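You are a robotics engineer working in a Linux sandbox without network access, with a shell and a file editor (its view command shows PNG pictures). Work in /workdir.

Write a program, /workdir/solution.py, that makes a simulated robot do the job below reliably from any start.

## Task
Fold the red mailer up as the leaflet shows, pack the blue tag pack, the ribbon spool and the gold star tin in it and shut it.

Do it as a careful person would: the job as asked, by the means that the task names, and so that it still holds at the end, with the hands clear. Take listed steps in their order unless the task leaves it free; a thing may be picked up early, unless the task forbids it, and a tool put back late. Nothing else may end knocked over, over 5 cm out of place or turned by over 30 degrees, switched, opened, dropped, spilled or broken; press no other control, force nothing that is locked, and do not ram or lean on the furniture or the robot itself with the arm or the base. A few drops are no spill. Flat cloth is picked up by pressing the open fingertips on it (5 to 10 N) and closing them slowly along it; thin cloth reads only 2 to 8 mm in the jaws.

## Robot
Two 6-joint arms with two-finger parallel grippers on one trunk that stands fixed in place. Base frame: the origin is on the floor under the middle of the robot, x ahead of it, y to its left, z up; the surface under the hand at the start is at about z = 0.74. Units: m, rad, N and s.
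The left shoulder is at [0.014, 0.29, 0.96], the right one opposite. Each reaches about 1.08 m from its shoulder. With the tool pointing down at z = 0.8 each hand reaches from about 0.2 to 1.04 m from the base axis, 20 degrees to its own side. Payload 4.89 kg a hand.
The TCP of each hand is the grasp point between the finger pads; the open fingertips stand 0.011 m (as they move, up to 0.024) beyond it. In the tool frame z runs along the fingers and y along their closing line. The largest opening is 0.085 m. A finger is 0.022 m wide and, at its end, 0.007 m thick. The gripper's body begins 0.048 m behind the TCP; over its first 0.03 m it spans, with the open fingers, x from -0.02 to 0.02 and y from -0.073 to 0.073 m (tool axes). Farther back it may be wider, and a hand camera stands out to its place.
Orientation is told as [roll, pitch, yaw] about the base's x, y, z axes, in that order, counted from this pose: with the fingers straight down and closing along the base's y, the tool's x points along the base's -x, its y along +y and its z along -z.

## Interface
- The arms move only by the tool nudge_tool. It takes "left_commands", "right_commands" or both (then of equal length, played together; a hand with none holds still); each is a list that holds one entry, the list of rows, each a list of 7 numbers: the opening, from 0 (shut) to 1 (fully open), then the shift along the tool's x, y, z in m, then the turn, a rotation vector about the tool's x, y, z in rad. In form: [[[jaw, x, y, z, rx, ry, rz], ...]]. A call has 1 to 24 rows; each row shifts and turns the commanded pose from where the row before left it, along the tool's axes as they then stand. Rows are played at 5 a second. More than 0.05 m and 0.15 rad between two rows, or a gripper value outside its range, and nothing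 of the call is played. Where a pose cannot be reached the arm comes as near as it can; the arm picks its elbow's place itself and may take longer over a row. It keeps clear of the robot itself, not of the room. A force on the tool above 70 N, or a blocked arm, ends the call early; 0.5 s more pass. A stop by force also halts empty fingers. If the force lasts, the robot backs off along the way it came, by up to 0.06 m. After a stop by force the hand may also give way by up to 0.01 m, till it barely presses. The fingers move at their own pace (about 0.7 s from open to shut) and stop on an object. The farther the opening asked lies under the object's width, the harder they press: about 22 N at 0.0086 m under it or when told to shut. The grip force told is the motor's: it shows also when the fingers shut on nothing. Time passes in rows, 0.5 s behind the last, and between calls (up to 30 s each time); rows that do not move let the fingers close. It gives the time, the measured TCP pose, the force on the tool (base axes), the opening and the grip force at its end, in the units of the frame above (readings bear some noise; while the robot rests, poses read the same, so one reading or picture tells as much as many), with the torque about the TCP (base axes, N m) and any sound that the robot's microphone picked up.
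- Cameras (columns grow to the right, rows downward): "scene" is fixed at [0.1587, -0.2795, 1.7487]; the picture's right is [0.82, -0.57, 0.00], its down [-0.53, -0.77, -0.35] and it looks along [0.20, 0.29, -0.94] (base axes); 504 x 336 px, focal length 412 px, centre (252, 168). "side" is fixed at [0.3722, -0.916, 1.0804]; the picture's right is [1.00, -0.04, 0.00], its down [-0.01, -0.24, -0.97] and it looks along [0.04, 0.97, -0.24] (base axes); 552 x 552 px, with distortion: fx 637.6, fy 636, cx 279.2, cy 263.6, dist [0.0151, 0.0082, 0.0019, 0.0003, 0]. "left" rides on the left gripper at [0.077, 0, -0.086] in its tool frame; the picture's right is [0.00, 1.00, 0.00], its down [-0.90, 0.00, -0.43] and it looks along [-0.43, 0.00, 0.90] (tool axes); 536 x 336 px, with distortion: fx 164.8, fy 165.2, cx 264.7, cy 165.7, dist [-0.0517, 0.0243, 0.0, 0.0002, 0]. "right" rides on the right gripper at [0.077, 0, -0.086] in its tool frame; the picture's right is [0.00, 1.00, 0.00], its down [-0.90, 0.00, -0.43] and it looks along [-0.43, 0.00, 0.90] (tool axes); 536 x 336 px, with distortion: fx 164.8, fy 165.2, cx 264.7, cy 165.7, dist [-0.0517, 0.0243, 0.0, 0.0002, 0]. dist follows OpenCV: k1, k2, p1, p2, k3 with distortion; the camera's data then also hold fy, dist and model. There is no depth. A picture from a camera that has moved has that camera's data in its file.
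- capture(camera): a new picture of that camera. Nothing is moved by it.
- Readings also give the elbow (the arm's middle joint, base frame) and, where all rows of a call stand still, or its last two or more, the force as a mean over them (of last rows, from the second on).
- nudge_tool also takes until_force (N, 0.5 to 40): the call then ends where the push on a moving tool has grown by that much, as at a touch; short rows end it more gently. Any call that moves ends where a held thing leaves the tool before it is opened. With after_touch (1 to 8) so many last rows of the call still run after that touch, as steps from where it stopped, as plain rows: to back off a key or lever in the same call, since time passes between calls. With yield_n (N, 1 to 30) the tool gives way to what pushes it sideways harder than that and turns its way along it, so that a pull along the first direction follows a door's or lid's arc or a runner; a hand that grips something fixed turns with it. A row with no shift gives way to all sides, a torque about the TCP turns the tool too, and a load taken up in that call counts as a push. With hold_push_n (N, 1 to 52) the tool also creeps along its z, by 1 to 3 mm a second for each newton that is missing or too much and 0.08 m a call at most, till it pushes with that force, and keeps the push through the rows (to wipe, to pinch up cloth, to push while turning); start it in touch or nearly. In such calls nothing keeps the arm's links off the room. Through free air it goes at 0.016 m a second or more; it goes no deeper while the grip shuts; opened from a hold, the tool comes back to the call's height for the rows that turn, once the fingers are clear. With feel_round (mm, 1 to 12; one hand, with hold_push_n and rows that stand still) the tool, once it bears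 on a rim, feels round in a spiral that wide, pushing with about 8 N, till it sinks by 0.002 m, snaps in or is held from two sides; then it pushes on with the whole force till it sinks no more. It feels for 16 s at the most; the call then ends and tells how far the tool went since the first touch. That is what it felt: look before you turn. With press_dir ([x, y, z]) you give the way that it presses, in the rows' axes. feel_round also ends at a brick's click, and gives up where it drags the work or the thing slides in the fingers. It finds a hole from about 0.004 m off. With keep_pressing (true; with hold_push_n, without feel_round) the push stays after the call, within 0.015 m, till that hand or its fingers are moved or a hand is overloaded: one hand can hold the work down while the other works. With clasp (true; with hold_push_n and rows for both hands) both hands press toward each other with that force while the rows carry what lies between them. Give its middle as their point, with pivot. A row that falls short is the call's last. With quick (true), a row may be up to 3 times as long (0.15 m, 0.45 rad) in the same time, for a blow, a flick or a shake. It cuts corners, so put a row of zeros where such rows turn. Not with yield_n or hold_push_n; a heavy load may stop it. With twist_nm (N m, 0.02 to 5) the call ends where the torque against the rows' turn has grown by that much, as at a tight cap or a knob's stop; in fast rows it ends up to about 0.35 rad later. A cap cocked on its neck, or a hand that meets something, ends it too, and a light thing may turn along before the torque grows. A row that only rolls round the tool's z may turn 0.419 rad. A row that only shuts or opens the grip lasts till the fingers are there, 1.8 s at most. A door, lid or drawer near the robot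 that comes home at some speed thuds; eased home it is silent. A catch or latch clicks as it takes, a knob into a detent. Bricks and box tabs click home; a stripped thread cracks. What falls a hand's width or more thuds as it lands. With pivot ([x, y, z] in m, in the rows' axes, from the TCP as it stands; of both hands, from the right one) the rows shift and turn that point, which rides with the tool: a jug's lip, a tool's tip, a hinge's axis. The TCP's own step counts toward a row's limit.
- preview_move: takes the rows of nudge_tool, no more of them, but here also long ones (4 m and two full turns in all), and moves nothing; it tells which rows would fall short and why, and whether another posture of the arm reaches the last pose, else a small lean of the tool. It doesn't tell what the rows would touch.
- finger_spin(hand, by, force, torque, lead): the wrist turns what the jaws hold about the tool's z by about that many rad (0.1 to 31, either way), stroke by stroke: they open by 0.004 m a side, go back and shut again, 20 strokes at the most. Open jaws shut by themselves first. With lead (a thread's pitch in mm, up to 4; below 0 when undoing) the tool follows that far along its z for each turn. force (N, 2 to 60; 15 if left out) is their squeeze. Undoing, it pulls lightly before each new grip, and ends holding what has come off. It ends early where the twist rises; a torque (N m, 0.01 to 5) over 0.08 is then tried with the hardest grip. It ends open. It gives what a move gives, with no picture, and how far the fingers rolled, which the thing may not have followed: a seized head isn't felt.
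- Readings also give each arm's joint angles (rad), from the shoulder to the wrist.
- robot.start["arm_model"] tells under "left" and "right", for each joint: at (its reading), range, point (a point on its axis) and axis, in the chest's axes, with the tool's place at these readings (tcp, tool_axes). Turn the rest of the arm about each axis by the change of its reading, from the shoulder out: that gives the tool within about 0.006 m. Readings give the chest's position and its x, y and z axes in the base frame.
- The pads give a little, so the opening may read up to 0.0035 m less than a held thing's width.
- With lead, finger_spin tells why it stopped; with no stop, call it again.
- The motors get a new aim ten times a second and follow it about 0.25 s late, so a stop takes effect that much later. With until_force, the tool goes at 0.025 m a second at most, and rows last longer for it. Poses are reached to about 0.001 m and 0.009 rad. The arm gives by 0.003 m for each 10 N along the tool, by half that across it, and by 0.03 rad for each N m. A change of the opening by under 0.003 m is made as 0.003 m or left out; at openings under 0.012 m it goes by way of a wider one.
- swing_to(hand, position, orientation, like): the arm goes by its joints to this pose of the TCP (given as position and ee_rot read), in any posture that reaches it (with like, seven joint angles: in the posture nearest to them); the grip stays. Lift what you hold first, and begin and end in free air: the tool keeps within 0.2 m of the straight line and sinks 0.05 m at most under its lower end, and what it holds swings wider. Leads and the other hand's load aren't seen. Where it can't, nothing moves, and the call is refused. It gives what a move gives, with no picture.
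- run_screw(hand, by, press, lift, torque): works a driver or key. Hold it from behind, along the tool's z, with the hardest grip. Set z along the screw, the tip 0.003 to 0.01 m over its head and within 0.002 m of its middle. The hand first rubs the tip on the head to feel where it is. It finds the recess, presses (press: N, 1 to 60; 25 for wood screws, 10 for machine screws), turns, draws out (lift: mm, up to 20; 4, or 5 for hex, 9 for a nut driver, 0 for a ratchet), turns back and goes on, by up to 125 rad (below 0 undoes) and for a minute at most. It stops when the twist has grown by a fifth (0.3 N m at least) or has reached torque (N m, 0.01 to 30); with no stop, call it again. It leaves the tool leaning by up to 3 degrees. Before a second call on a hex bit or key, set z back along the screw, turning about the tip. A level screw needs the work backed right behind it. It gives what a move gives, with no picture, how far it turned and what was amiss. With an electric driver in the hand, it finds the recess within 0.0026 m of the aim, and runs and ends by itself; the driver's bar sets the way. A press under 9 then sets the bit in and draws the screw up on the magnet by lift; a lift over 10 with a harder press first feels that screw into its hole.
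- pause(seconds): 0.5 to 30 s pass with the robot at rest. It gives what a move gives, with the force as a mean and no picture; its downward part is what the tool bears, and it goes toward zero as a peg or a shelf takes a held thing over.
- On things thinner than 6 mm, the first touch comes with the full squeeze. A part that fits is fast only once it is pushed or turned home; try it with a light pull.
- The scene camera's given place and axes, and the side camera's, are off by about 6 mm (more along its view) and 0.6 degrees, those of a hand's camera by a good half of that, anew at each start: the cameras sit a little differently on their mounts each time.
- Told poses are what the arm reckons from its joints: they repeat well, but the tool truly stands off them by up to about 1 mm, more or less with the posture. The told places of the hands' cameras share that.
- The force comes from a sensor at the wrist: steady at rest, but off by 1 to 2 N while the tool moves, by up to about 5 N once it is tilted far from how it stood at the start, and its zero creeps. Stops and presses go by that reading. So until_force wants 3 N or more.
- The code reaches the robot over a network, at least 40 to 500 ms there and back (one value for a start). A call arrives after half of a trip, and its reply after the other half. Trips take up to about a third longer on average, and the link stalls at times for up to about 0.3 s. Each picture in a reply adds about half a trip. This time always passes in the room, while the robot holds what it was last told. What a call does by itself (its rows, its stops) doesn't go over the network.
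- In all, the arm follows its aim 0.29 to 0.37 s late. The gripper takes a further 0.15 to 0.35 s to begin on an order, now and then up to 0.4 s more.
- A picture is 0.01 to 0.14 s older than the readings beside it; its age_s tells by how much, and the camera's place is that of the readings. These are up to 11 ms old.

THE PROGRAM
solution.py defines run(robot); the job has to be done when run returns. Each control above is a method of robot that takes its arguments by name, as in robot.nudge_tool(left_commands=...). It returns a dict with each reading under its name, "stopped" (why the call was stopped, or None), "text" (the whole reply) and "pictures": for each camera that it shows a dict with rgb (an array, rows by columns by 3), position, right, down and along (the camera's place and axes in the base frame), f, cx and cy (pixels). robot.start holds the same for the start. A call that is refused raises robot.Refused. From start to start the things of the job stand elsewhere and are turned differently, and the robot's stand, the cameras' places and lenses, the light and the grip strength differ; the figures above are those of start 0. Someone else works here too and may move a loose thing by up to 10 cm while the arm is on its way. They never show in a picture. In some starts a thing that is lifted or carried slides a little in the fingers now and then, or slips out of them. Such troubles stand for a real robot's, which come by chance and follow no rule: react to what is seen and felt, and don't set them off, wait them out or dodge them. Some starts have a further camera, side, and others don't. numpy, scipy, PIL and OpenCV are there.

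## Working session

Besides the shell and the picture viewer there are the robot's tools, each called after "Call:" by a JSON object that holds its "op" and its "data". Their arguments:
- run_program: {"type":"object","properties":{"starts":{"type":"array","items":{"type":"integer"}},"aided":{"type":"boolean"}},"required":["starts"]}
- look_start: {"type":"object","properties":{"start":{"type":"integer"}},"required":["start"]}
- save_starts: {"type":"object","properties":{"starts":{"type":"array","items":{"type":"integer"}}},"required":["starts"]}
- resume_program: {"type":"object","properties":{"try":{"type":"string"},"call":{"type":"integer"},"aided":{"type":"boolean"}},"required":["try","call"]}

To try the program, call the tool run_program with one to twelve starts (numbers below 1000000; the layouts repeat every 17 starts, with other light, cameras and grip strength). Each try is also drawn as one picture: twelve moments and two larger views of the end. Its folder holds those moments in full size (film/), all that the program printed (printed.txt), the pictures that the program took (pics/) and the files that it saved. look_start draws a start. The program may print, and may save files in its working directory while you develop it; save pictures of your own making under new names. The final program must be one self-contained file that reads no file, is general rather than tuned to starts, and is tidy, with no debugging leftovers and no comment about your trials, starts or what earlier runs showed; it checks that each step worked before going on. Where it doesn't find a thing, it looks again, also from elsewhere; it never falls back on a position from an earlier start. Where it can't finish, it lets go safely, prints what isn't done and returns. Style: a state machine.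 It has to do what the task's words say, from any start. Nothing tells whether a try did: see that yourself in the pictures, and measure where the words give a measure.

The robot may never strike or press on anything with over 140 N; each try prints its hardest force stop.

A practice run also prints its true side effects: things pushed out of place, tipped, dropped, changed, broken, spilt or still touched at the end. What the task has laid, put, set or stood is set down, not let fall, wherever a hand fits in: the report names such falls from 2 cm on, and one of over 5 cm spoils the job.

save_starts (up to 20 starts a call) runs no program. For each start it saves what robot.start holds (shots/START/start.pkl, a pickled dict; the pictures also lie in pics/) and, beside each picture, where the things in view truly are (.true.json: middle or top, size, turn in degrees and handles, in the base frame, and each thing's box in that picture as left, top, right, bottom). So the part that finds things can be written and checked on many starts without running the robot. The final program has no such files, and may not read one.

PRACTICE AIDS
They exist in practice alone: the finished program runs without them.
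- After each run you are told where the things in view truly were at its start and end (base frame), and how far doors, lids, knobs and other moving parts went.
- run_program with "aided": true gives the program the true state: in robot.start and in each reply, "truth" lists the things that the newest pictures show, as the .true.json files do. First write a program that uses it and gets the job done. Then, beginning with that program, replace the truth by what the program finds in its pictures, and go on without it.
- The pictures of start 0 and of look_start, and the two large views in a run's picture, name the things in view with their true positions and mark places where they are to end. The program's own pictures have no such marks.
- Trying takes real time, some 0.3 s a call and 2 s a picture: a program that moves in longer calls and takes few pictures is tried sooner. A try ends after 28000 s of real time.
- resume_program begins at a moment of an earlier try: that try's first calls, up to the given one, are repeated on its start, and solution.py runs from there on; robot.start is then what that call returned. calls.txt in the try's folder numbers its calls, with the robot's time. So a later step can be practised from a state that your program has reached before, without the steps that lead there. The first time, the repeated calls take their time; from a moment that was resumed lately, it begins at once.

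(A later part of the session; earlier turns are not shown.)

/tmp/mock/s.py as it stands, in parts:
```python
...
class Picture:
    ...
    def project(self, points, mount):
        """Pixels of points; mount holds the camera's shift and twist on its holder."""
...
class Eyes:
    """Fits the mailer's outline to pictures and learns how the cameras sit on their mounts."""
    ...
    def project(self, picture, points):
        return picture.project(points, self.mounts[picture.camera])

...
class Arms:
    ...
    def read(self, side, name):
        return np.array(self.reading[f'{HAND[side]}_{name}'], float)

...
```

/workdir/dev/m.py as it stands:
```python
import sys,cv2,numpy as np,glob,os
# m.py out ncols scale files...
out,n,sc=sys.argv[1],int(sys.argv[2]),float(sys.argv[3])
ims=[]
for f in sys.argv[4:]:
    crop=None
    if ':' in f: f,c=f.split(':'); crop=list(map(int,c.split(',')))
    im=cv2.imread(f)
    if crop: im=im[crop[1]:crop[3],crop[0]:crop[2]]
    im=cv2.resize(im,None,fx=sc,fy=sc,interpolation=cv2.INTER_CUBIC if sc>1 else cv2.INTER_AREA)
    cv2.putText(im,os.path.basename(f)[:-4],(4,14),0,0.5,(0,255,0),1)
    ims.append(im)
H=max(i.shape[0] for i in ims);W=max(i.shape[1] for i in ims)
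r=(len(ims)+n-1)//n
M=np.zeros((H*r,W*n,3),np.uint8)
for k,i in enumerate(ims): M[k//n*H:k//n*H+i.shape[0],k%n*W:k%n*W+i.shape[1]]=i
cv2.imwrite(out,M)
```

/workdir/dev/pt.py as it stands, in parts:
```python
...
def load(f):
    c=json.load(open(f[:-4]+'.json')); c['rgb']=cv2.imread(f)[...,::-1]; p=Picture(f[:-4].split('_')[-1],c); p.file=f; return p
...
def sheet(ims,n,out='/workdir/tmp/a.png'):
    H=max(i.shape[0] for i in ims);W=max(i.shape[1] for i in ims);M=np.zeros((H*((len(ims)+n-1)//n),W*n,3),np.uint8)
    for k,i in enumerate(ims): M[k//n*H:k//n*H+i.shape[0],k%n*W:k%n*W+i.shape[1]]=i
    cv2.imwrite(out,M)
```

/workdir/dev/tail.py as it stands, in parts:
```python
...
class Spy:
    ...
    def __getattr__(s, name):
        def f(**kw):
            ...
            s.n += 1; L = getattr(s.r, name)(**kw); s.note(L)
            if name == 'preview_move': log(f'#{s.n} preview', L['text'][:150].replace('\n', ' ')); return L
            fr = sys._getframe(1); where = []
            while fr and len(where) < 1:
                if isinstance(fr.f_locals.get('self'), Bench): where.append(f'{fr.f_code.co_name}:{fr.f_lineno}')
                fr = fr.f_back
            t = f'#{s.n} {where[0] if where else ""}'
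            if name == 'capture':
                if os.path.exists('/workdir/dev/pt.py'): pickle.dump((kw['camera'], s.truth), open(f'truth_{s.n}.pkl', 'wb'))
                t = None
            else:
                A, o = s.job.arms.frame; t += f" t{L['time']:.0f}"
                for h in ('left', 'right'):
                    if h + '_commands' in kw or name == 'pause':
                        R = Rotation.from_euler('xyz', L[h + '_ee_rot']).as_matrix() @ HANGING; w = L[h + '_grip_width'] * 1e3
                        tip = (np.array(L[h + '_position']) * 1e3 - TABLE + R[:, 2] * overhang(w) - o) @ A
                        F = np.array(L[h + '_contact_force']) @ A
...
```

Call:
{"op": "run_program", "data": {"starts": [102,103,106,108], "aided": true}}

```text
start 102: the program ran to its end; ended at 491 s after 267 calls; force stops 0; side effects: none; picture: runs/044_start102/film.png
truly, at the start (base frame, m): red mailer middle [0.33, 0.094, 0.741], turned -75.0 degrees; blue tag pack middle [0.456, -0.27, 0.756], turned -78.0 degrees; red mailer inside top [0.334, 0.095, 0.743], turned -75.0 degrees; ribbon spool middle [0.28, -0.307, 0.756], turned -78.0 degrees; gold star tin middle [0.368, -0.289, 0.756], turned -78.0 degrees; goods board middle [0.368, -0.289, 0.744], turned -78.0 degrees; red mailer right lid wing middle [0.547, 0.04, 0.741], turned to 0.0 degrees (shut 90.0, open 0.0); red mailer lid middle [0.518, 0.146, 0.741], turned to -0.0 degrees (shut 90.0, open 0.0); red mailer tuck flap middle [0.607, 0.17, 0.741], turned to -0.0 degrees (shut 90.0, open 0.0); red mailer right back ear middle [0.454, 0.007, 0.741], turned to 0.0 degrees (shut 90.0, open 0.0); red mailer back wall middle [0.425, 0.12, 0.741], turned to -0.0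 degrees (shut 90.0, open 0.0); mailer leaflet middle [0.817, 0.146, 0.873], turned -84.0 degrees; red mailer left lid wing middle [0.489, 0.251, 0.741], turned to 0.0 degrees (shut 90.0, open 0.0); red mailer left back ear middle [0.392, 0.233, 0.741], turned to 0.0 degrees (shut 90.0, open 0.0); red mailer right outer wall middle [0.364, -0.031, 0.741], turned to 0.0 degrees (shut 90.0, open 0.0); red mailer right wall top middle [0.375, -0.069, 0.741], turned to 0.0 degrees (shut 90.0, open 0.0)
truly, at the end (base frame, m): red mailer middle [0.547, 0.083, 0.741], turned -100.0 degrees; blue tag pack middle [0.558, 0.126, 0.751], turned -9.0 degrees; red mailer inside top [0.551, 0.082, 0.743], turned -100.0 degrees; ribbon spool middle [0.28, -0.307, 0.756], turned -78.0 degrees; gold star tin middle [0.368, -0.289, 0.756], turned -78.0 degrees; red mailer right lid wing middle [0.591, -0.036, 0.875], turned to 0.1 degrees (shut 90.0, open 0.0); red mailer left lid wing middle [0.628, 0.18, 0.875], turned to -1.1 degrees (shut 90.0, open 0.0); red mailer right wall top middle [0.532, -0.006, 0.814], turned to 93.5 degrees (shut 90.0, open 0.0); red mailer left wall top middle [0.562, 0.172, 0.814], turned to 94.3 degrees (shut 90.0, open 0.0); red mailer right front ear middle [0.498, -0.001, 0.777], turned to 89.5 degrees (shut 90.0, open 0.0); red mailer left front ear middle [0.528, 0.177, 0.777], turned to 89.5 degrees (shut 90.0, open 0.0); red mailer right outer wall middle [0.531, -0.01, 0.778], turned to 89.6 degrees (shut 90.0, open 0.0); red mailer left outer wall middle [0.562, 0.175, 0.778], turned to 89.6 degrees (shut 90.0, open 0.0); red mailer tuck flap middle [0.602, 0.073, 0.966], turned to 16.3 degrees (shut 90.0, open 0.0); red mailer right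 inner wall middle [0.532, -0.003, 0.778], turned to 85.9 degrees (shut 90.0, open 0.0); red mailer left inner wall middle [0.561, 0.168, 0.778], turned to 85.2 degrees (shut 90.0, open 0.0)
truly, parts that move: red mailer right lid wing turns from 90 (shut) to 0 (open) degrees: 0 at the start, 0 to 0.1 on the way, 0.1 at the end; red mailer lid turns from 90 (shut) to 0 (open) degrees: -0 at the start, -0.3 to 9.5 on the way, -0.3 at the end; red mailer tuck flap turns from 90 (shut) to 0 (open) degrees: -0 at the start, -7.4 to 79.7 on the way, 16.3 at the end; red mailer right back ear turns from 90 (shut) to 0 (open) degrees: 0 at the start, -75.1 to 151.3 on the way, 89.5 at the end; red mailer back wall turns from 90 (shut) to 0 (open) degrees: -0 at the start, -0 to 161.5 on the way, 89.3 at the end; red mailer left lid wing turns from 90 (shut) to 0 (open) degrees: 0 at the start, -1.2 to 0.8 on the way, -1.1 at the end; red mailer left back ear turns from 90 (shut) to 0 (open) degrees: 0 at the start, -75.1 to 151.4 on the way, 89.5 at the end; red mailer right outer wall turns from 90 (shut) to 0 (open) degrees: 0 at the start, -1.3 to 90.5 on the way, 89.6 at the end
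search
survey
raise lid
set back wall
set front wall
fold ears right
fold ears left
raise side left
square walls left
roll side left
raise side right
square walls right
roll side right
pack blue tag pack
pack ribbon spool
  setback: the ribbon spool is not in sight
pack ribbon spool
  setback: the ribbon spool is not in sight
Not done: "pack ribbon spool" and the steps after it.

start 103: the program ran to its end; ended at 524 s after 281 calls; force stops 0; side effects: none; picture: runs/044_start103/film.png
truly, at the start (base frame, m): red mailer middle [0.365, 0.1, 0.741], turned -62.0 degrees; blue tag pack middle [0.505, -0.225, 0.756], turned -96.0 degrees; red mailer inside top [0.369, 0.102, 0.743], turned -62.0 degrees; ribbon spool middle [0.326, -0.207, 0.756], turned -96.0 degrees; gold star tin middle [0.415, -0.216, 0.756], turned -96.0 degrees; goods board middle [0.415, -0.216, 0.744], turned -96.0 degrees; red mailer right lid wing middle [0.588, 0.096, 0.741], turned to 0.0 degrees (shut 90.0, open 0.0); red mailer lid middle [0.536, 0.192, 0.741], turned to -0.0 degrees (shut 90.0, open 0.0); red mailer right back ear middle [0.506, 0.042, 0.741], turned to 0.0 degrees (shut 90.0, open 0.0); red mailer back wall middle [0.452, 0.146, 0.741], turned to -0.0 degrees (shut 90.0, open 0.0); red mailer right inner wall middle [0.464, -0.084, 0.741], turned to 0.0 degrees (shut 90.0, open 0.0); red mailer tuck flap middle [0.618, 0.236, 0.741], turned to -0.0 degrees (shut 90.0, open 0.0); red mailer right outer wall middle [0.427, -0.015, 0.741], turned to 0.0 degrees (shut 90.0, open 0.0); red mailer right wall top middle [0.446, -0.05, 0.741], turned to 0.0 degrees (shut 90.0, open 0.0); red mailer left lid wing middle [0.485, 0.288, 0.741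], turned to 0.0 degrees (shut 90.0, open 0.0); red mailer left back ear middle [0.394, 0.249, 0.741], turned to 0.0 degrees (shut 90.0, open 0.0)
truly, at the end (base frame, m): red mailer middle [0.636, 0.089, 0.741], turned -106.0 degrees; blue tag pack middle [0.652, 0.131, 0.751], turned -14.0 degrees; red mailer inside top [0.64, 0.088, 0.743], turned -106.0 degrees; ribbon spool middle [0.326, -0.201, 0.756], turned -95.0 degrees; gold star tin middle [0.416, -0.216, 0.756], turned -96.0 degrees; red mailer left lid wing middle [0.726, 0.178, 0.875], turned to 0.5 degrees (shut 90.0, open 0.0); red mailer right lid wing middle [0.667, -0.033, 0.875], turned to 0.1 degrees (shut 90.0, open 0.0); red mailer left wall top middle [0.661, 0.176, 0.815], turned to 89.4 degrees (shut 90.0, open 0.0); red mailer right wall top middle [0.612, 0.002, 0.814], turned to 93.7 degrees (shut 90.0, open 0.0); red mailer left front ear middle [0.628, 0.185, 0.777], turned to 89.5 degrees (shut 90.0, open 0.0); red mailer right front ear middle [0.579, 0.012, 0.777], turned to 89.5 degrees (shut 90.0, open 0.0); red mailer tuck flap middle [0.687, 0.075, 0.965], turned to 18.7 degrees (shut 90.0, open 0.0); red mailer left outer wall middle [0.662, 0.179, 0.778], turned to 89.6 degrees (shut 90.0, open 0.0); red mailer right outer wall middle [0.611, -0.001, 0.778], turned to 89.6 degrees (shut 90.0, open 0.0); red mailer left inner wall middle [0.66, 0.172, 0.779], turned to 90.0 degrees (shut 90.0, open 0.0); red mailer right inner wall middle [0.613, 0.006, 0.778], turned to 85.7 degrees (shut 90.0, open 0.0)
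truly, parts that move: red mailer right lid wing turns from 90 (shut) to 0 (open) degrees: 0 at the start, 0 to 0.1 on the way, 0.1 at the end; red mailer lid turns from 90 (shut) to 0 (open) degrees: -0 at the start, -0 to 8.9 on the way, 0.5 at the end; red mailer right back ear turns from 90 (shut) to 0 (open) degrees: 0 at the start, -75.7 to 151.7 on the way, 89.5 at the end; red mailer back wall turns from 90 (shut) to 0 (open) degrees: -0 at the start, -0 to 161.7 on the way, 89.3 at the end; red mailer right inner wall turns from 90 (shut) to 0 (open) degrees: 0 at the start, -0.3 to 128.2 on the way, 85.7 at the end; red mailer tuck flap turns from 90 (shut) to 0 (open) degrees: -0 at the start, -6.2 to 79.8 on the way, 18.7 at the end; red mailer right outer wall turns from 90 (shut) to 0 (open) degrees: 0 at the start, -0.9 to 90.4 on the way, 89.6 at the end; red mailer right wall top turns from 90 (shut) to 0 (open) degrees: 0 at the start, -4 to 94.7 on the way, 93.7 at the end
search
survey
raise lid
set back wall
set front wall
fold ears right
fold ears left
raise side left
square walls left
  setback: a wall sags
square walls left
roll side left
raise side right
square walls right
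roll side right
pack blue tag pack
pack ribbon spool
  setback: the ribbon spool is not in sight
pack ribbon spool
  setback: the ribbon spool is not in sight
Not done: "pack ribbon spool" and the steps after it.

start 106: the program ran to its end; ended at 262 s after 131 calls; force stops 0; side effects: none; picture: runs/044_start106/film.png
truly, at the start (base frame, m): red mailer middle [0.321, 0.151, 0.741], turned -104.0 degrees; blue tag pack middle [0.463, -0.163, 0.756], turned -75.0 degrees; red mailer inside top [0.325, 0.15, 0.743], turned -104.0 degrees; ribbon spool middle [0.289, -0.21, 0.756], turned -75.0 degrees; gold star tin middle [0.376, -0.187, 0.756], turned -75.0 degrees; red mailer left lid wing middle [0.536, 0.209, 0.741], turned to 0.0 degrees (shut 90.0, open 0.0); red mailer left back ear middle [0.444, 0.241, 0.741], turned to 0.0 degrees (shut 90.0, open 0.0); red mailer lid middle [0.509, 0.103, 0.741], turned to -0.0 degrees (shut 90.0, open 0.0); red mailer back wall middle [0.416, 0.127, 0.741], turned to -0.0 degrees (shut 90.0, open 0.0); goods board middle [0.376, -0.187, 0.744], turned -75.0 degrees; red mailer tuck flap middle [0.599, 0.08, 0.741], turned to -0.0 degrees (shut 90.0, open 0.0); red mailer left outer wall middle [0.353, 0.277, 0.741], turned to 0.0 degrees (shut 90.0, open 0.0); red mailer left wall top middle [0.363, 0.316, 0.741], turned to 0.0 degrees (shut 90.0, open 0.0); red mailer right lid wing middle [0.482, -0.003, 0.741], turned to 0.0 degrees (shut 90.0, open 0.0); red mailer left inner wall middle [0.373, 0.354, 0.741], turned to 0.0 degrees (shut 90.0, open 0.0); mailer leaflet middle [0.833, 0.243, 0.873], turned -79.0 degrees
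truly, at the end (base frame, m): red mailer middle [0.572, 0.147, 0.741], turned -100.0 degrees; blue tag pack middle [0.463, -0.163, 0.756], turned -75.0 degrees; red mailer inside top [0.576, 0.147, 0.743], turned -100.0 degrees; ribbon spool middle [0.289, -0.21, 0.756], turned -75.0 degrees; gold star tin middle [0.376, -0.187, 0.756], turned -75.0 degrees; red mailer right back ear middle [0.634, 0.022, 0.774], turned to -35.4 degrees (shut 90.0, open 0.0); red mailer right inner wall middle [0.536, -0.058, 0.742], turned to -0.3 degrees (shut 90.0, open 0.0); red mailer right lid wing middle [0.634, 0.026, 0.873], turned to 0.1 degrees (shut 90.0, open 0.0); red mailer right wall top middle [0.543, -0.02, 0.742], turned to -0.2 degrees (shut 90.0, open 0.0); red mailer right outer wall middle [0.55, 0.019, 0.742], turned to 0.2 degrees (shut 90.0, open 0.0); red mailer left lid wing middle [0.671, 0.241, 0.873], turned to 0.2 degrees (shut 90.0, open 0.0); red mailer left front ear middle [0.515, 0.272, 0.776], turned to -35.6 degrees (shut 90.0, open 0.0); red mailer right front ear middle [0.476, 0.05, 0.776], turned to -35.6 degrees (shut 90.0, open 0.0); red mailer back wall middle [0.638, 0.136, 0.778], turned to 81.1 degrees (shut 90.0, open 0.0); red mailer lid middle [0.653, 0.133, 0.873], turned to 0.5 degrees (shut 90.0, open 0.0); red mailer left wall top middle [0.602, 0.315, 0.742], turned to 0.0 degrees (shut 90.0, open 0.0)
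truly, parts that move: red mailer left lid wing turns from 90 (shut) to 0 (open) degrees: 0 at the start, 0 to 1.1 on the way, 0.2 at the end; red mailer left back ear turns from 90 (shut) to 0 (open) degrees: 0 at the start, -75.6 to 0 on the way, -35.2 at the end; red mailer lid turns from 90 (shut) to 0 (open) degrees: -0 at the start, -0 to 8.4 on the way, 0.5 at the end; red mailer back wall turns from 90 (shut) to 0 (open) degrees: -0 at the start, -0 to 161.7 on the way, 81.1 at the end; red mailer tuck flap turns from 90 (shut) to 0 (open) degrees: -0 at the start, -6.9 to 79 on the way, 17.2 at the end; red mailer left outer wall turns from 90 (shut) to 0 (open) degrees: 0 at the start, 0 to 0.1 on the way, 0 at the end; red mailer left wall top turns from 90 (shut) to 0 (open) degrees: 0 at the start, 0 to 0.1 on the way, 0 at the end; red mailer right lid wing turns from 90 (shut) to 0 (open) degrees: 0 at the start, 0 to 0.1 on the way, 0.1 at the end
search
survey
raise lid
set back wall
set front wall
  setback: the front wall leans out
set front wall
fold ears right
  setback: stopped in row 6 (right hand): the arm was blocked; the commanded pose is now the measured one
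the right hand could not get clear: stopped in row 4 (right hand): the arm was blocked; the commanded pose is now the measured one
fold ears right
  setback: stopped in row 6 (right hand): the arm was blocked; the commanded pose is now the measured one
the right hand could not get clear: stopped in row 2 (right hand): the arm was blocked (forearm on something outside); the commanded pose is now the measured one
the right hand could not get clear: stopped in row 3 (right hand): the arm was blocked (forearm on something outside); the commanded pose is now the measured one
Not done: "fold ears right" and the steps after it.

start 108: the program ran to its end; ended at 728 s after 326 calls; force stops 0; side effects: none; picture: runs/044_start108/film.png
truly, at the start (base frame, m): red mailer middle [0.422, 0.112, 0.741], turned -95.0 degrees; blue tag pack middle [0.45, -0.395, 0.756], turned -161.0 degrees; red mailer inside top [0.426, 0.111, 0.743], turned -95.0 degrees; ribbon spool middle [0.39, -0.225, 0.756], turned -161.0 degrees; gold star tin middle [0.42, -0.31, 0.756], turned -161.0 degrees; red mailer lid middle [0.615, 0.094, 0.741], turned to -0.0 degrees (shut 90.0, open 0.0); red mailer tuck flap middle [0.708, 0.086, 0.741], turned to -0.0 degrees (shut 90.0, open 0.0); red mailer right lid wing middle [0.606, -0.015, 0.741], turned to 0.0 degrees (shut 90.0, open 0.0); red mailer back wall middle [0.519, 0.103, 0.741], turned to -0.0 degrees (shut 90.0, open 0.0); red mailer left lid wing middle [0.625, 0.203, 0.741], turned to 0.0 degrees (shut 90.0, open 0.0); red mailer right back ear middle [0.508, -0.014, 0.741], turned to 0.0 degrees (shut 90.0, open 0.0); red mailer left back ear middle [0.528, 0.22, 0.741], turned to 0.0 degrees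 (shut 90.0, open 0.0); mailer leaflet middle [0.952, 0.065, 0.873], turned -85.0 degrees; red mailer right outer wall middle [0.41, -0.018, 0.741], turned to 0.0 degrees (shut 90.0, open 0.0); red mailer left outer wall middle [0.433, 0.241, 0.741], turned to 0.0 degrees (shut 90.0, open 0.0); red mailer right wall top middle [0.407, -0.058, 0.741], turned to 0.0 degrees (shut 90.0, open 0.0)
truly, at the end (base frame, m): red mailer middle [0.621, 0.103, 0.741], turned -98.0 degrees; blue tag pack middle [0.634, 0.148, 0.751], turned 172.0 degrees; red mailer inside top [0.625, 0.103, 0.743], turned -98.0 degrees; ribbon spool middle [0.647, 0.08, 0.751], turned -161.0 degrees; gold star tin middle [0.594, 0.088, 0.751], turned -161.0 degrees; red mailer left lid wing middle [0.697, 0.203, 0.875], turned to 0.5 degrees (shut 90.0, open 0.0); red mailer right lid wing middle [0.669, -0.013, 0.875], turned to 0.1 degrees (shut 90.0, open 0.0); red mailer left wall top middle [0.633, 0.193, 0.814], turned to 93.0 degrees (shut 90.0, open 0.0); red mailer right wall top middle [0.609, 0.014, 0.814], turned to 91.6 degrees (shut 90.0, open 0.0); red mailer left outer wall middle [0.633, 0.196, 0.778], turned to 89.6 degrees (shut 90.0, open 0.0); red mailer left front ear middle [0.599, 0.197, 0.777], turned to 89.5 degrees (shut 90.0, open 0.0); red mailer left inner wall middle [0.632, 0.189, 0.778], turned to 86.5 degrees (shut 90.0, open 0.0); red mailer left back ear middle [0.667, 0.188, 0.777], turned to 89.5 degrees (shut 90.0, open 0.0); red mailer right front ear middle [0.575, 0.018, 0.777], turned to 89.5 degrees (shut 90.0, open 0.0); red mailer right outer wall middle [0.609, 0.011, 0.778], turned to 89.6 degrees (shut 90.0, open 0.0); red mailer tuck flap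 middle [0.674, 0.096, 0.966], turned to 16.9 degrees (shut 90.0, open 0.0)
truly, parts that move: red mailer lid turns from 90 (shut) to 0 (open) degrees: -0 at the start, -0 to 8.8 on the way, 0.1 at the end; red mailer tuck flap turns from 90 (shut) to 0 (open) degrees: -0 at the start, -6.8 to 79.7 on the way, 16.9 at the end; red mailer right lid wing turns from 90 (shut) to 0 (open) degrees: 0 at the start, 0 to 0.1 on the way, 0.1 at the end; red mailer back wall turns from 90 (shut) to 0 (open) degrees: -0 at the start, -0 to 161.6 on the way, 89.4 at the end; red mailer left lid wing turns from 90 (shut) to 0 (open) degrees: 0 at the start, 0 to 1.2 on the way, 0.5 at the end; red mailer right back ear turns from 90 (shut) to 0 (open) degrees: 0 at the start, -75.4 to 150.2 on the way, 89.5 at the end; red mailer left back ear turns from 90 (shut) to 0 (open) degrees: 0 at the start, -75.4 to 152 on the way, 89.5 at the end; red mailer right outer wall turns from 90 (shut) to 0 (open) degrees: 0 at the start, -0.1 to 90.5 on the way, 89.6 at the end
search
survey
raise lid
set back wall
set front wall
  setback: the front wall leans out
set front wall
fold ears right
fold ears left
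raise side left
square walls left
roll side left
raise side right
square walls right
roll side right
pack blue tag pack
pack ribbon spool
pack gold star tin
fold wing left
  setback: stopped in row 7 (left hand): the arm was blocked; the commanded pose is now the measured one
the left hand could not get clear: stopped in row 3 (left hand): the arm was blocked (forearm on something outside); the commanded pose is now the measured one
fold wing left
  setback: stopped in row 7 (left hand): the arm was blocked; the commanded pose is now the measured one
the left hand could not get clear: stopped in row 3 (left hand): the arm was blocked (forearm on something outside); the commanded pose is now the measured one
the left hand could not get clear: stopped in row 3 (left hand): the arm was blocked (forearm on something outside); the commanded pose is now the measured one
Not done: "fold wing left" and the steps after it.
```

```bash
cd /workdir; python3 dev/sum.py 044
```

```text
044_start102 t=491 Fmax=(48, 'set_front_wall:1107') agree>=0.72 poserr<=1.1
    B=67 tk=17 | B=97 | F=146 B=87 | Rbe=88 Rfe=88 | Lbe=88 Lfe=87 | Lo=86 Li=26 | F=87 B=92 | Lt=95 Li=86 | Ro=85 Ri=27 | F=87 B=88 | Rt=95 Ri=86 | pack=(-46,4,11) | spool=(370,-152,16) | spool=(370,-152,16)
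    ! find white score 0.08 err [0. 2.] ['scene', 'right']
    ! ('pack', 'ribbon spool')@226: setback: the ribbon spool is not in sight
    ! find white score 0.09 err [0. 1.] ['scene', 'right']
    ! ('pack', 'ribbon spool')@247: setback: the ribbon spool is not in sight
    ! ('pack', 'ribbon spool')@247: Not done: "pack ribbon spool" and the steps after it.
044_start103 t=524 Fmax=(47, 'roll_side:1197') agree>=0.72 poserr<=3.0
    B=66 tk=21 | B=98 | F=147 B=87 | Rbe=88 Rfe=88 | Lbe=88 Lfe=87 | Lo=85 Li=28 | F=82 B=86 | F=82 B=86 | Lt=90 Li=90 | Ro=85 Ri=29 | F=88 B=88 | Rt=95 Ri=86 | pack=(-46,3,11) | spool=(389,-150,16) | spool=(389,-150,16)
    ! ('square_walls', -1)@128: setback: a wall sags
    ! find white score 0.05 err [16. -0.] ['scene', 'right']
    ! ('pack', 'ribbon spool')@252: setback: the ribbon spool is not in sight
    ! find white score 0.04 err [16. -0.] ['scene', 'right']
    ! ('pack', 'ribbon spool')@267: setback: the ribbon spool is not in sight
    ! ('pack', 'ribbon spool')@267: Not done: "pack ribbon spool" and the steps after it.
044_start106 t=262 Fmax=(37, 'raise_lid:1040') agree>=0.76 poserr<=2.0
    B=66 tk=18 | B=97 | F=0 B=89 | F=92 B=81 | Rbe=-37 Rfe=-36 | Rbe=-37 Rfe=-36
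    ! ('set_front_wall',)@51: setback: the front wall leans out
    ! ('fold_ears', 1)@99: setback: stopped in row 6 (right hand): the arm was blocked; the commanded pose is now the measured one
    ! ('fold_ears', 1)@99: the right hand could not get clear: stopped in row 4 (right hand): the arm was blocked; the commanded pose is now the measured one
    ! ('fold_ears', 1)@115: setback: stopped in row 6 (right hand): the arm was blocked; the commanded pose is now the measured one
    ! ('fold_ears', 1)@115: the right hand could not get clear: stopped in row 2 (right hand): the arm was blocked (forearm on something outside); the commanded pose is now the measured one
    ! ('fold_ears', 1)@115: the right hand could not get clear: stopped in row 3 (right hand): the arm was blocked (forearm on something outside); the commanded pose is now the measured one
    ! ('fold_ears', 1)@115: Not done: "fold ears right" and the steps after it.
044_start108 t=727 Fmax=(47, 'roll_side:1197') agree>=0.76 poserr<=3.0
    B=67 tk=19 | B=99 | F=0 B=85 | F=92 B=81 | Rbe=88 Rfe=89 | Lbe=88 Lfe=90 | Lo=85 Li=27 | F=89 B=87 | Lt=94 Li=86 | Ro=85 Ri=24 | F=89 B=87 | Rt=94 Ri=86 | pack=(-48,7,11) | spool=(19,30,11) | tin=(17,-24,11) | Lw=0 | Lw=0
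    ! ('set_front_wall',)@51: setback: the front wall leans out
    ! ('fold_wing', -1)@298: setback: stopped in row 7 (left hand): the arm was blocked; the commanded pose is now the measured one
    ! ('fold_wing', -1)@298: the left hand could not get clear: stopped in row 3 (left hand): the arm was blocked (forearm on something outside); the commanded pose is now the measured one
    ! ('fold_wing', -1)@311: setback: stopped in row 7 (left hand): the arm was blocked; the commanded pose is now the measured one
    ! ('fold_wing', -1)@311: the left hand could not get clear: stopped in row 3 (left hand): the arm was blocked (forearm on something outside); the commanded pose is now the measured one
    ! ('fold_wing', -1)@311: the left hand could not get clear: stopped in row 3 (left hand): the arm was blocked (forearm on something outside); the commanded pose is now the measured one
    ! ('fold_wing', -1)@311: Not done: "fold wing left" and the steps after it.
```

```bash
cd /workdir && sed -n '/set_front_wall.,) after call 51/,/fold_ears., 1) after call 115/p' runs/044_start106/log.txt | cut -c1-190; grep -A9 "fold_wing', -1) after call 298" runs/044_start108/log.txt | cut -c1-190; ls runs/044_start106/film
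```

```text
=== ('set_front_wall',) after call 51
#52 unpin:825 t106 r(160.0,-0.6,20.9) 
#53 park:806 t108 r(169.9,-49.1,200.4) 
#54 hold:843 t110 l(-0.0,-16.1,39.9) F(-1,3,0) >> Lbe=-38 x=556 y=141 yaw=-100
#55 pin:811 t112 l(-0.4,30.0,10.5) F(-0,3,0) >> B=89
#56 pin:812 t114 l(-0.4,30.1,5.2) F(1,-5,32) 
   saw x=556(-0.3) y=142(+0.3) yaw=-100(+0.2) B=90(+0.6) tk=18(+0.4) Lbe=-40(-1.1) Rbe=-38(+0.6) agree 0.88
#59 set_front_wall:1096 t119 r(35.3,-150.5,89.8) w25.9 
#60 crease:874 t120 r(34.8,-129.2,8.5) w25.9 
#61 crease:875 t122 r(34.6,-127.8,3.2) w25.9 TOUCH 
#62 crease:883 t126 r(35.1,-82.7,55.6) w25.9 >> x=559
#63 crease:886 t128 r(35.6,-121.8,45.0) w25.9 
#64 push_up:896 t131 r(35.1,-42.7,66.5) w42.8 
#65 set_front_wall:1107 t137 r(35.4,3.6,22.4) w16.9 
#66 set_front_wall:1107 t138 r(35.1,4.5,18.7) w16.9 
#67 set_front_wall:1108 t143 l(-43.9,20.4,5.3) F(-0,3,31) r(35.1,4.4,18.5) w16.9 
#68 set_front_wall:1109 t147 r(150.0,-90.8,150.4) w16.9 
#69 park:806 t151 r(169.6,-49.9,200.0) 
   saw x=559(-0.4) y=143(+0.6) yaw=-99(+0.5) B=90(+0.7) tk=18(+0.8) F=-0(-0.3) Lbe=-39(-0.6) Lfe=1(-0.1) Rbe=-38(+0.4) Rfe=0(+0.4) agree 0.84
  setback: the front wall leans out
#73 let_go:917 t154 l(-42.7,18.5,5.2) F(-0,3,31) 
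#74 let_go:918 t155 l(-85.7,8.9,47.5) F(-1,3,-1) >> y=144
#75 let_go:922 t158 l(-190.1,-30.1,285.3) F(-2,3,0) 
#76 park:806 t160 l(-169.7,-49.9,199.4) F(-0,2,0) 
set front wall
=== ('set_front_wall',) after call 76
   saw x=559(-0.5) y=144(+0.3) yaw=-98(+0.5) B=89(+0.7) tk=18(+1.2) F=0(-0.1) Lbe=-39(-0.7) Lfe=1(-0.4) Rbe=-38(+0.1) Rfe=0(+0.2) agree 0.89
#80 hold:843 t163 l(-0.4,-15.3,40.2) F(-1,3,-0) 
#81 pin:811 t165 l(-0.1,30.2,10.9) F(-1,3,-0) >> B=81 Rbe=-37 Lbe=-35 x=567 y=146
#82 pin:812 t166 l(-0.0,30.6,5.1) F(0,-4,31) >> lid=0
   saw x=567(+0.0) y=146(+0.2) yaw=-101(+0.2) B=81(+0.2) tk=16(-0.8) F=-0(-0.3) Lbe=-39(-3.9) Lfe=1(-0.1) Rbe=-36(-0.6) Rfe=0(+0.3) agree 0.90
#85 set_front_wall:1096 t171 r(34.8,-150.0,89.2) w26.6 
#86 crease:874 t173 r(35.7,-127.8,8.9) w26.6 
#87 crease:875 t174 r(34.6,-127.8,2.9) w26.6 TOUCH 
#88 crease:883 t179 r(35.7,-87.1,59.7) F(4,-14,14) w26.3 >> F=52 x=572
#89 crease:886 t181 r(34.9,-122.3,44.7) w24.5 >> F=23
#90 push_up:896 t184 r(35.7,-43.8,66.2) F(-1,-3,1) w42.8 >> F=83
#91 set_front_wall:1107 t190 r(35.5,2.5,28.0) F(2,-6,15) w17.6 >> F=155 Rfe=-57 Lfe=-57
#92 set_front_wall:1107 t191 r(35.6,3.0,26.1) F(6,-10,21) w18.0 >> F=157 Rfe=-64 Lfe=-64
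#93 set_front_wall:1108 t195 l(0.4,25.3,5.4) F(-3,6,29) r(35.5,3.1,25.8) F(6,-9,20) w18.0 >> Rfe=-66 Lfe=-66
#94 set_front_wall:1109 t197 r(36.0,-13.5,49.4) w16.9 LEFT >> F=136 Rfe=-36 Lfe=-36
#95 set_front_wall:1109 t200 r(150.3,-90.5,150.4) w16.9 >> F=92
#96 park:806 t203 r(169.4,-49.6,200.7) 
   saw x=572(-0.3) y=146(-0.1) yaw=-100(+0.1) B=82(+0.5) tk=18(+0.5) F=93(+0.2) Lbe=-32(+2.8) Lfe=-36(-0.1) Rbe=-36(-0.3) Rfe=-36(-0.8) agree 0.78
fold ears right
=== ('fold_ears', 1) after call 99
#100 unpin:825 t206 l(3.3,17.2,24.9) F(-1,3,-1) 
#101 unpin:827 t208 l(-150.0,-13.9,140.8) F(-0,2,-1) 
#102 park:806 t210 l(-170.3,-50.8,199.5) 
#103 hold:848 t213 l(-46.7,-8.4,39.3) 
#104 pin:811 t215 l(-46.0,-7.9,8.0) 
#105 pin:812 t216 l(-45.9,-7.7,4.8) F(1,-7,30) >> F=90
   saw x=571(+0.2) y=147(+0.9) yaw=-100(-0.0) B=82(+0.7) tk=15(-1.9) F=90(+0.2) Lbe=-35(+0.5) Lfe=-36(-0.0) Rbe=-36(-0.2) Rfe=-2(+33.5) agree 0.78
#108 fold_ears:1121 t218 r(200.1,-10.3,124.5) F(-2,2,3) 
#109 fold_ears:1123 t221 r(185.3,89.9,58.0) F(-1,2,3) stopped in row 6 (right hand): the arm was blocked; the commanded pose is now the measured one 
  setback: stopped in row 6 (right hand): the arm was blocked; the commanded pose is now the measured one
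#110 let_go:917 t222 r(185.3,89.7,58.1) F(-1,3,3) 
#111 let_go:918 t224 r(202.0,88.8,73.3) F(-2,2,2) stopped in row 4 (right hand): the arm was blocked; the commanded pose is now the measured one 
the right hand could not get clear: stopped in row 4 (right hand): the arm was blocked; the commanded pose is now the measured one
#112 let_go:917 t225 l(-45.4,-7.6,5.4) 
#113 let_go:918 t227 l(-64.1,-7.2,72.8) 
#114 let_go:922 t230 l(-189.5,-30.7,285.0) 
#115 park:806 t233 l(-169.8,-49.5,200.1) F(-2,3,0) 
fold ears right
=== ('fold_ears', 1) after call 115
=== ('fold_wing', -1) after call 298
#299 park:806 t671 r(169.6,-50.7,199.7) F(2,2,-0) 
#300 sit_astride:863 t674 r(89.9,-4.9,24.1) w30.4 
#301 sit_astride:865 t676 r(90.0,-5.2,15.8) F(2,-3,9) w30.4 
#302 sit_astride:866 t679 r(89.7,-4.5,15.1) F(1,2,7) w9.2 >> x=620 yaw=-98 pack(-46,9,11)
#303 sit_astride:867 t681 r(89.5,-4.3,14.9) F(2,0,23) w9.2 
   saw x=618(-1.6) y=103(-1.3) yaw=-97(-0.4) B=90(+0.1) tk=17(+0.3) F=88(-1.2) agree 0.89
#306 fold_wing:1342 t685 l(-205.2,-28.7,143.3) stopped in row 7 (left hand): the arm was blocked; the commanded pose is now the measured one 
  setback: stopped in row 7 (left hand): the arm was blocked; the commanded pose is now the measured one
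#307 let_go:917 t687 r(88.9,-4.2,15.5) w27.2 >> Rt=92
00_0s.png
01_11s.png
02_29s.png
03_49s.png
04_69s.png
05_94s.png
06_110s.png
07_147s.png
08_160s.png
09_191s.png
10_227s.png
11_262s.png
```

```bash
cd /workdir && python3 dev/m.py tmp/a.png 3 1 runs/044_start106/film/1[01]*.png runs/044_start108/film/11*.png; ls runs/044_start106/ | tr '\n' ' '; cat dev/kin.py | head -70; tail -5 runs/044_start106/calls.txt | cut -c1-300
```

```text
calls.txt film film.png log.txt pics printed.txt solution.py state_0.pkl state_10.pkl state_115.pkl state_40.pkl state_51.pkl state_76.pkl state_99.pkl truth_10.pkl truth_106.pkl truth_107.pkl truth_12.pkl truth_120.pkl truth_121.pkl truth_13.pkl truth_14.pkl truth_2.pkl truth_3.pkl truth_38.pkl truth_39.pkl truth_40.pkl truth_49.pkl truth_5.pkl truth_50.pkl truth_51.pkl truth_57.pkl truth_58.pkl truth_6.pkl truth_70.pkl truth_71.pkl truth_72.pkl truth_77.pkl truth_78.pkl truth_79.pkl truth_8.pkl truth_83.pkl truth_84.pkl truth_9.pkl truth_97.pkl truth_98.pkl truth_99.pkl import numpy as np, pickle
from scipy.spatial.transform import Rotation as Rot
def rod(a,t):
    K=np.array([[0,-a[2],a[1]],[a[2],0,-a[0]],[-a[1],a[0],0]]); return np.eye(3)+np.sin(t)*K+(1-np.cos(t))*K@K
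class Arm:
    def __init__(s,start,h):
        m=start['arm_model'][h]; k=[0,1,3,4,5,6]; s.c=np.array(start['chest position'])
        s.q0=np.array(m['at'])[k]; s.lim=np.array(m['range'])[k]; s.P=np.array(m['point'])[k]+s.c
        s.A=np.array(m['axis'])[k]; s.A/=np.linalg.norm(s.A,axis=1)[:,None]; s.t=np.array(m['tcp'])+s.c; s.R=np.array(m['tool_axes']).T
    def fk(s,q):
        R=np.eye(3);o=np.zeros(3);P=[];A=[]
        for i in range(6):
            p=R@s.P[i]+o;a=R@s.A[i];P.append(p);A.append(a)
            r=rod(a,q[i]-s.q0[i]);R=r@R;o=r@(o-p)+p
        return R@s.t+o,R@s.R,np.array(P),np.array(A)
    def ik(s,p,R,q,n=30):
        q=q.copy()
        for _ in range(n):
            t,Rc,P,A=s.fk(q); e=np.r_[p-t,0.3*Rot.from_matrix(R@Rc.T).as_rotvec()]
            if np.abs(e).max()<2e-4: break
            J=np.r_[np.cross(A,t-P).T,0.3*A.T]
            d=J.T@np.linalg.solve(J@J.T+2e-4*np.eye(6),e); d*=min(1,0.4/np.abs(d).max())
            q=np.clip(q+d,s.lim[:,0],s.lim[:,1])
        return q,np.abs(e).max()
    def caps(s,q,j=0):
        t,R,P,A=s.fk(q); z=R[:,2];x=R[:,0];y=R[:,1]
        S,E,W1,W2=P[1],P[2],P[3],P[4]; C=t-0.242*z; a=S-P[0]; a[2]=0; a/=np.linalg.norm(a)
        u=E+0.131*a-S;u/=np.linalg.norm(u); f=W1-E;f/=np.linalg.norm(f); w=C-W2;w/=np.linalg.norm(w); Z=np.array([0,0,1.])
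        hw=0.045+0.011*j
        return {'sh':(P[0]-.25*Z,P[0]+.02*Z,.06),'uh':(S-.1*a,S+.02*a,.06),'ua':(S,S+.4*u,.05),'eh':(E+.02*a,E+.14*a,.055),'fa':(E+.01*f,E+.39*f,.038),
         'w1':(W1-.02*a,W1+.12*a,.04),'w2':(W2-.01*w,W2+.11*w,.04),'w3':(C-.02*z,C+.13*z,.04),'lk':(t-.062*z-hw*y,t-.062*z+hw*y,.02),
         'fa1':(t-.062*z-hw*y,t+.015*z-.045*j*y,.012),'fa2':(t-.062*z+hw*y,t+.015*z+.045*j*y,.012),'cam':(t-.1*z-.04*x,t-.1*z+.082*x,.02)}
def segd(a,b,c,d):
    """all pairs distances between segments a-b (n) and c-d (m)"""
    u=(b-a)[:,None];v=(d-c)[None];w=a[:,None]-c[None]
    A=(u*u).sum(-1);B=(u*v).sum(-1);C=(v*v).sum(-1);Dd=(u*w).sum(-1);E=(v*w).sum(-1)
    s=np.clip((B*E-C*Dd)/np.maximum(A*C-B*B,1e-12),0,1);t=np.clip((B*s+E)/C,0,1);s=np.clip((B*t-Dd)/A,0,1)
    return np.linalg.norm(w+s[...,None]*u-t[...,None]*v,axis=-1)
def gap(c1,c2,k1=None,k2=None):
    k1=k1 or list(c1);k2=k2 or list(c2); f=lambda c,k,i:np.array([c[n][i] for n in k])
    d=segd(f(c1,k1,0),f(c1,k1,1),f(c2,k2,0),f(c2,k2,1))-f(c1,k1,2)[:,None]-f(c2,k2,2)[None]
    i,j=np.unravel_index(d.argmin(),d.shape); return d[i,j]*1000,k1[i]+'-'+k2[j]
def selfgap(c): return min(gap(c,c,['w1','w2','w3','lk','cam'],['sh','uh','ua']),gap(c,c,['fa'],['sh','uh']),gap(c,c,['lk','cam'],['fa','w1']))
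127 251.9 s nudge_tool
128 255.7 s nudge_tool
129 259.1 s nudge_tool
130 260.6 s nudge_tool
131 261.7 s nudge_tool
```

View /workdir/tmp/a.png

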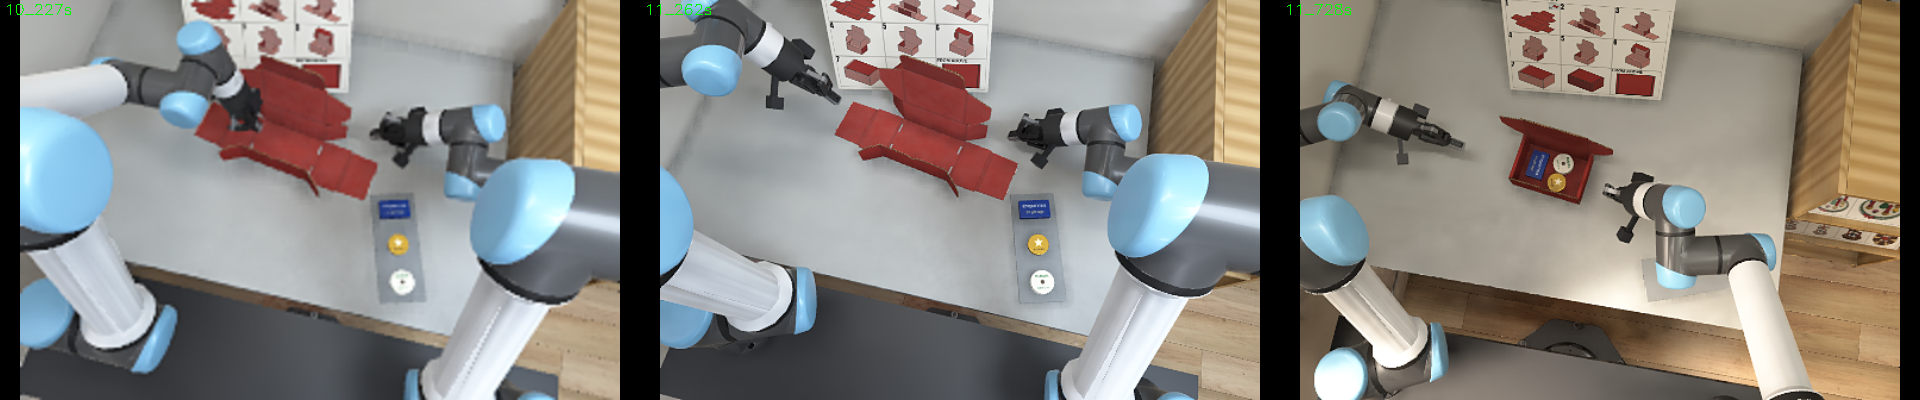

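```bash
cd /workdir && cat > tmp/t.py <<'E'
exec(open('/workdir/dev/pt.py').read())
ims=[]
for n in range(17):
    p=load(f'shots/{n}/pics/000_scene.png'); e=Eyes()
    im=cv2.imread(p.file)
    for y in range(-800,1001,200):
        px=e.project(p,np.array([[x,y,0] for x in range(200,1001,100)],float))
        cv2.polylines(im,[px.round().astype(np.int32)],False,(0,255,0) if y else (0,255,255),1)
        cv2.putText(im,str(y//100),tuple(px[3].astype(int)),0,0.5,(255,0,255),2)
    cv2.putText(im,str(n),(4,20),0,0.8,(0,0,255),2)
    ims.append(cv2.resize(im,(480,int(480*im.shape[0]/im.shape[1])),interpolation=cv2.INTER_AREA)[:330])
sheet(ims,4)
E
python3 tmp/t.py
```

```text
(no output)
```

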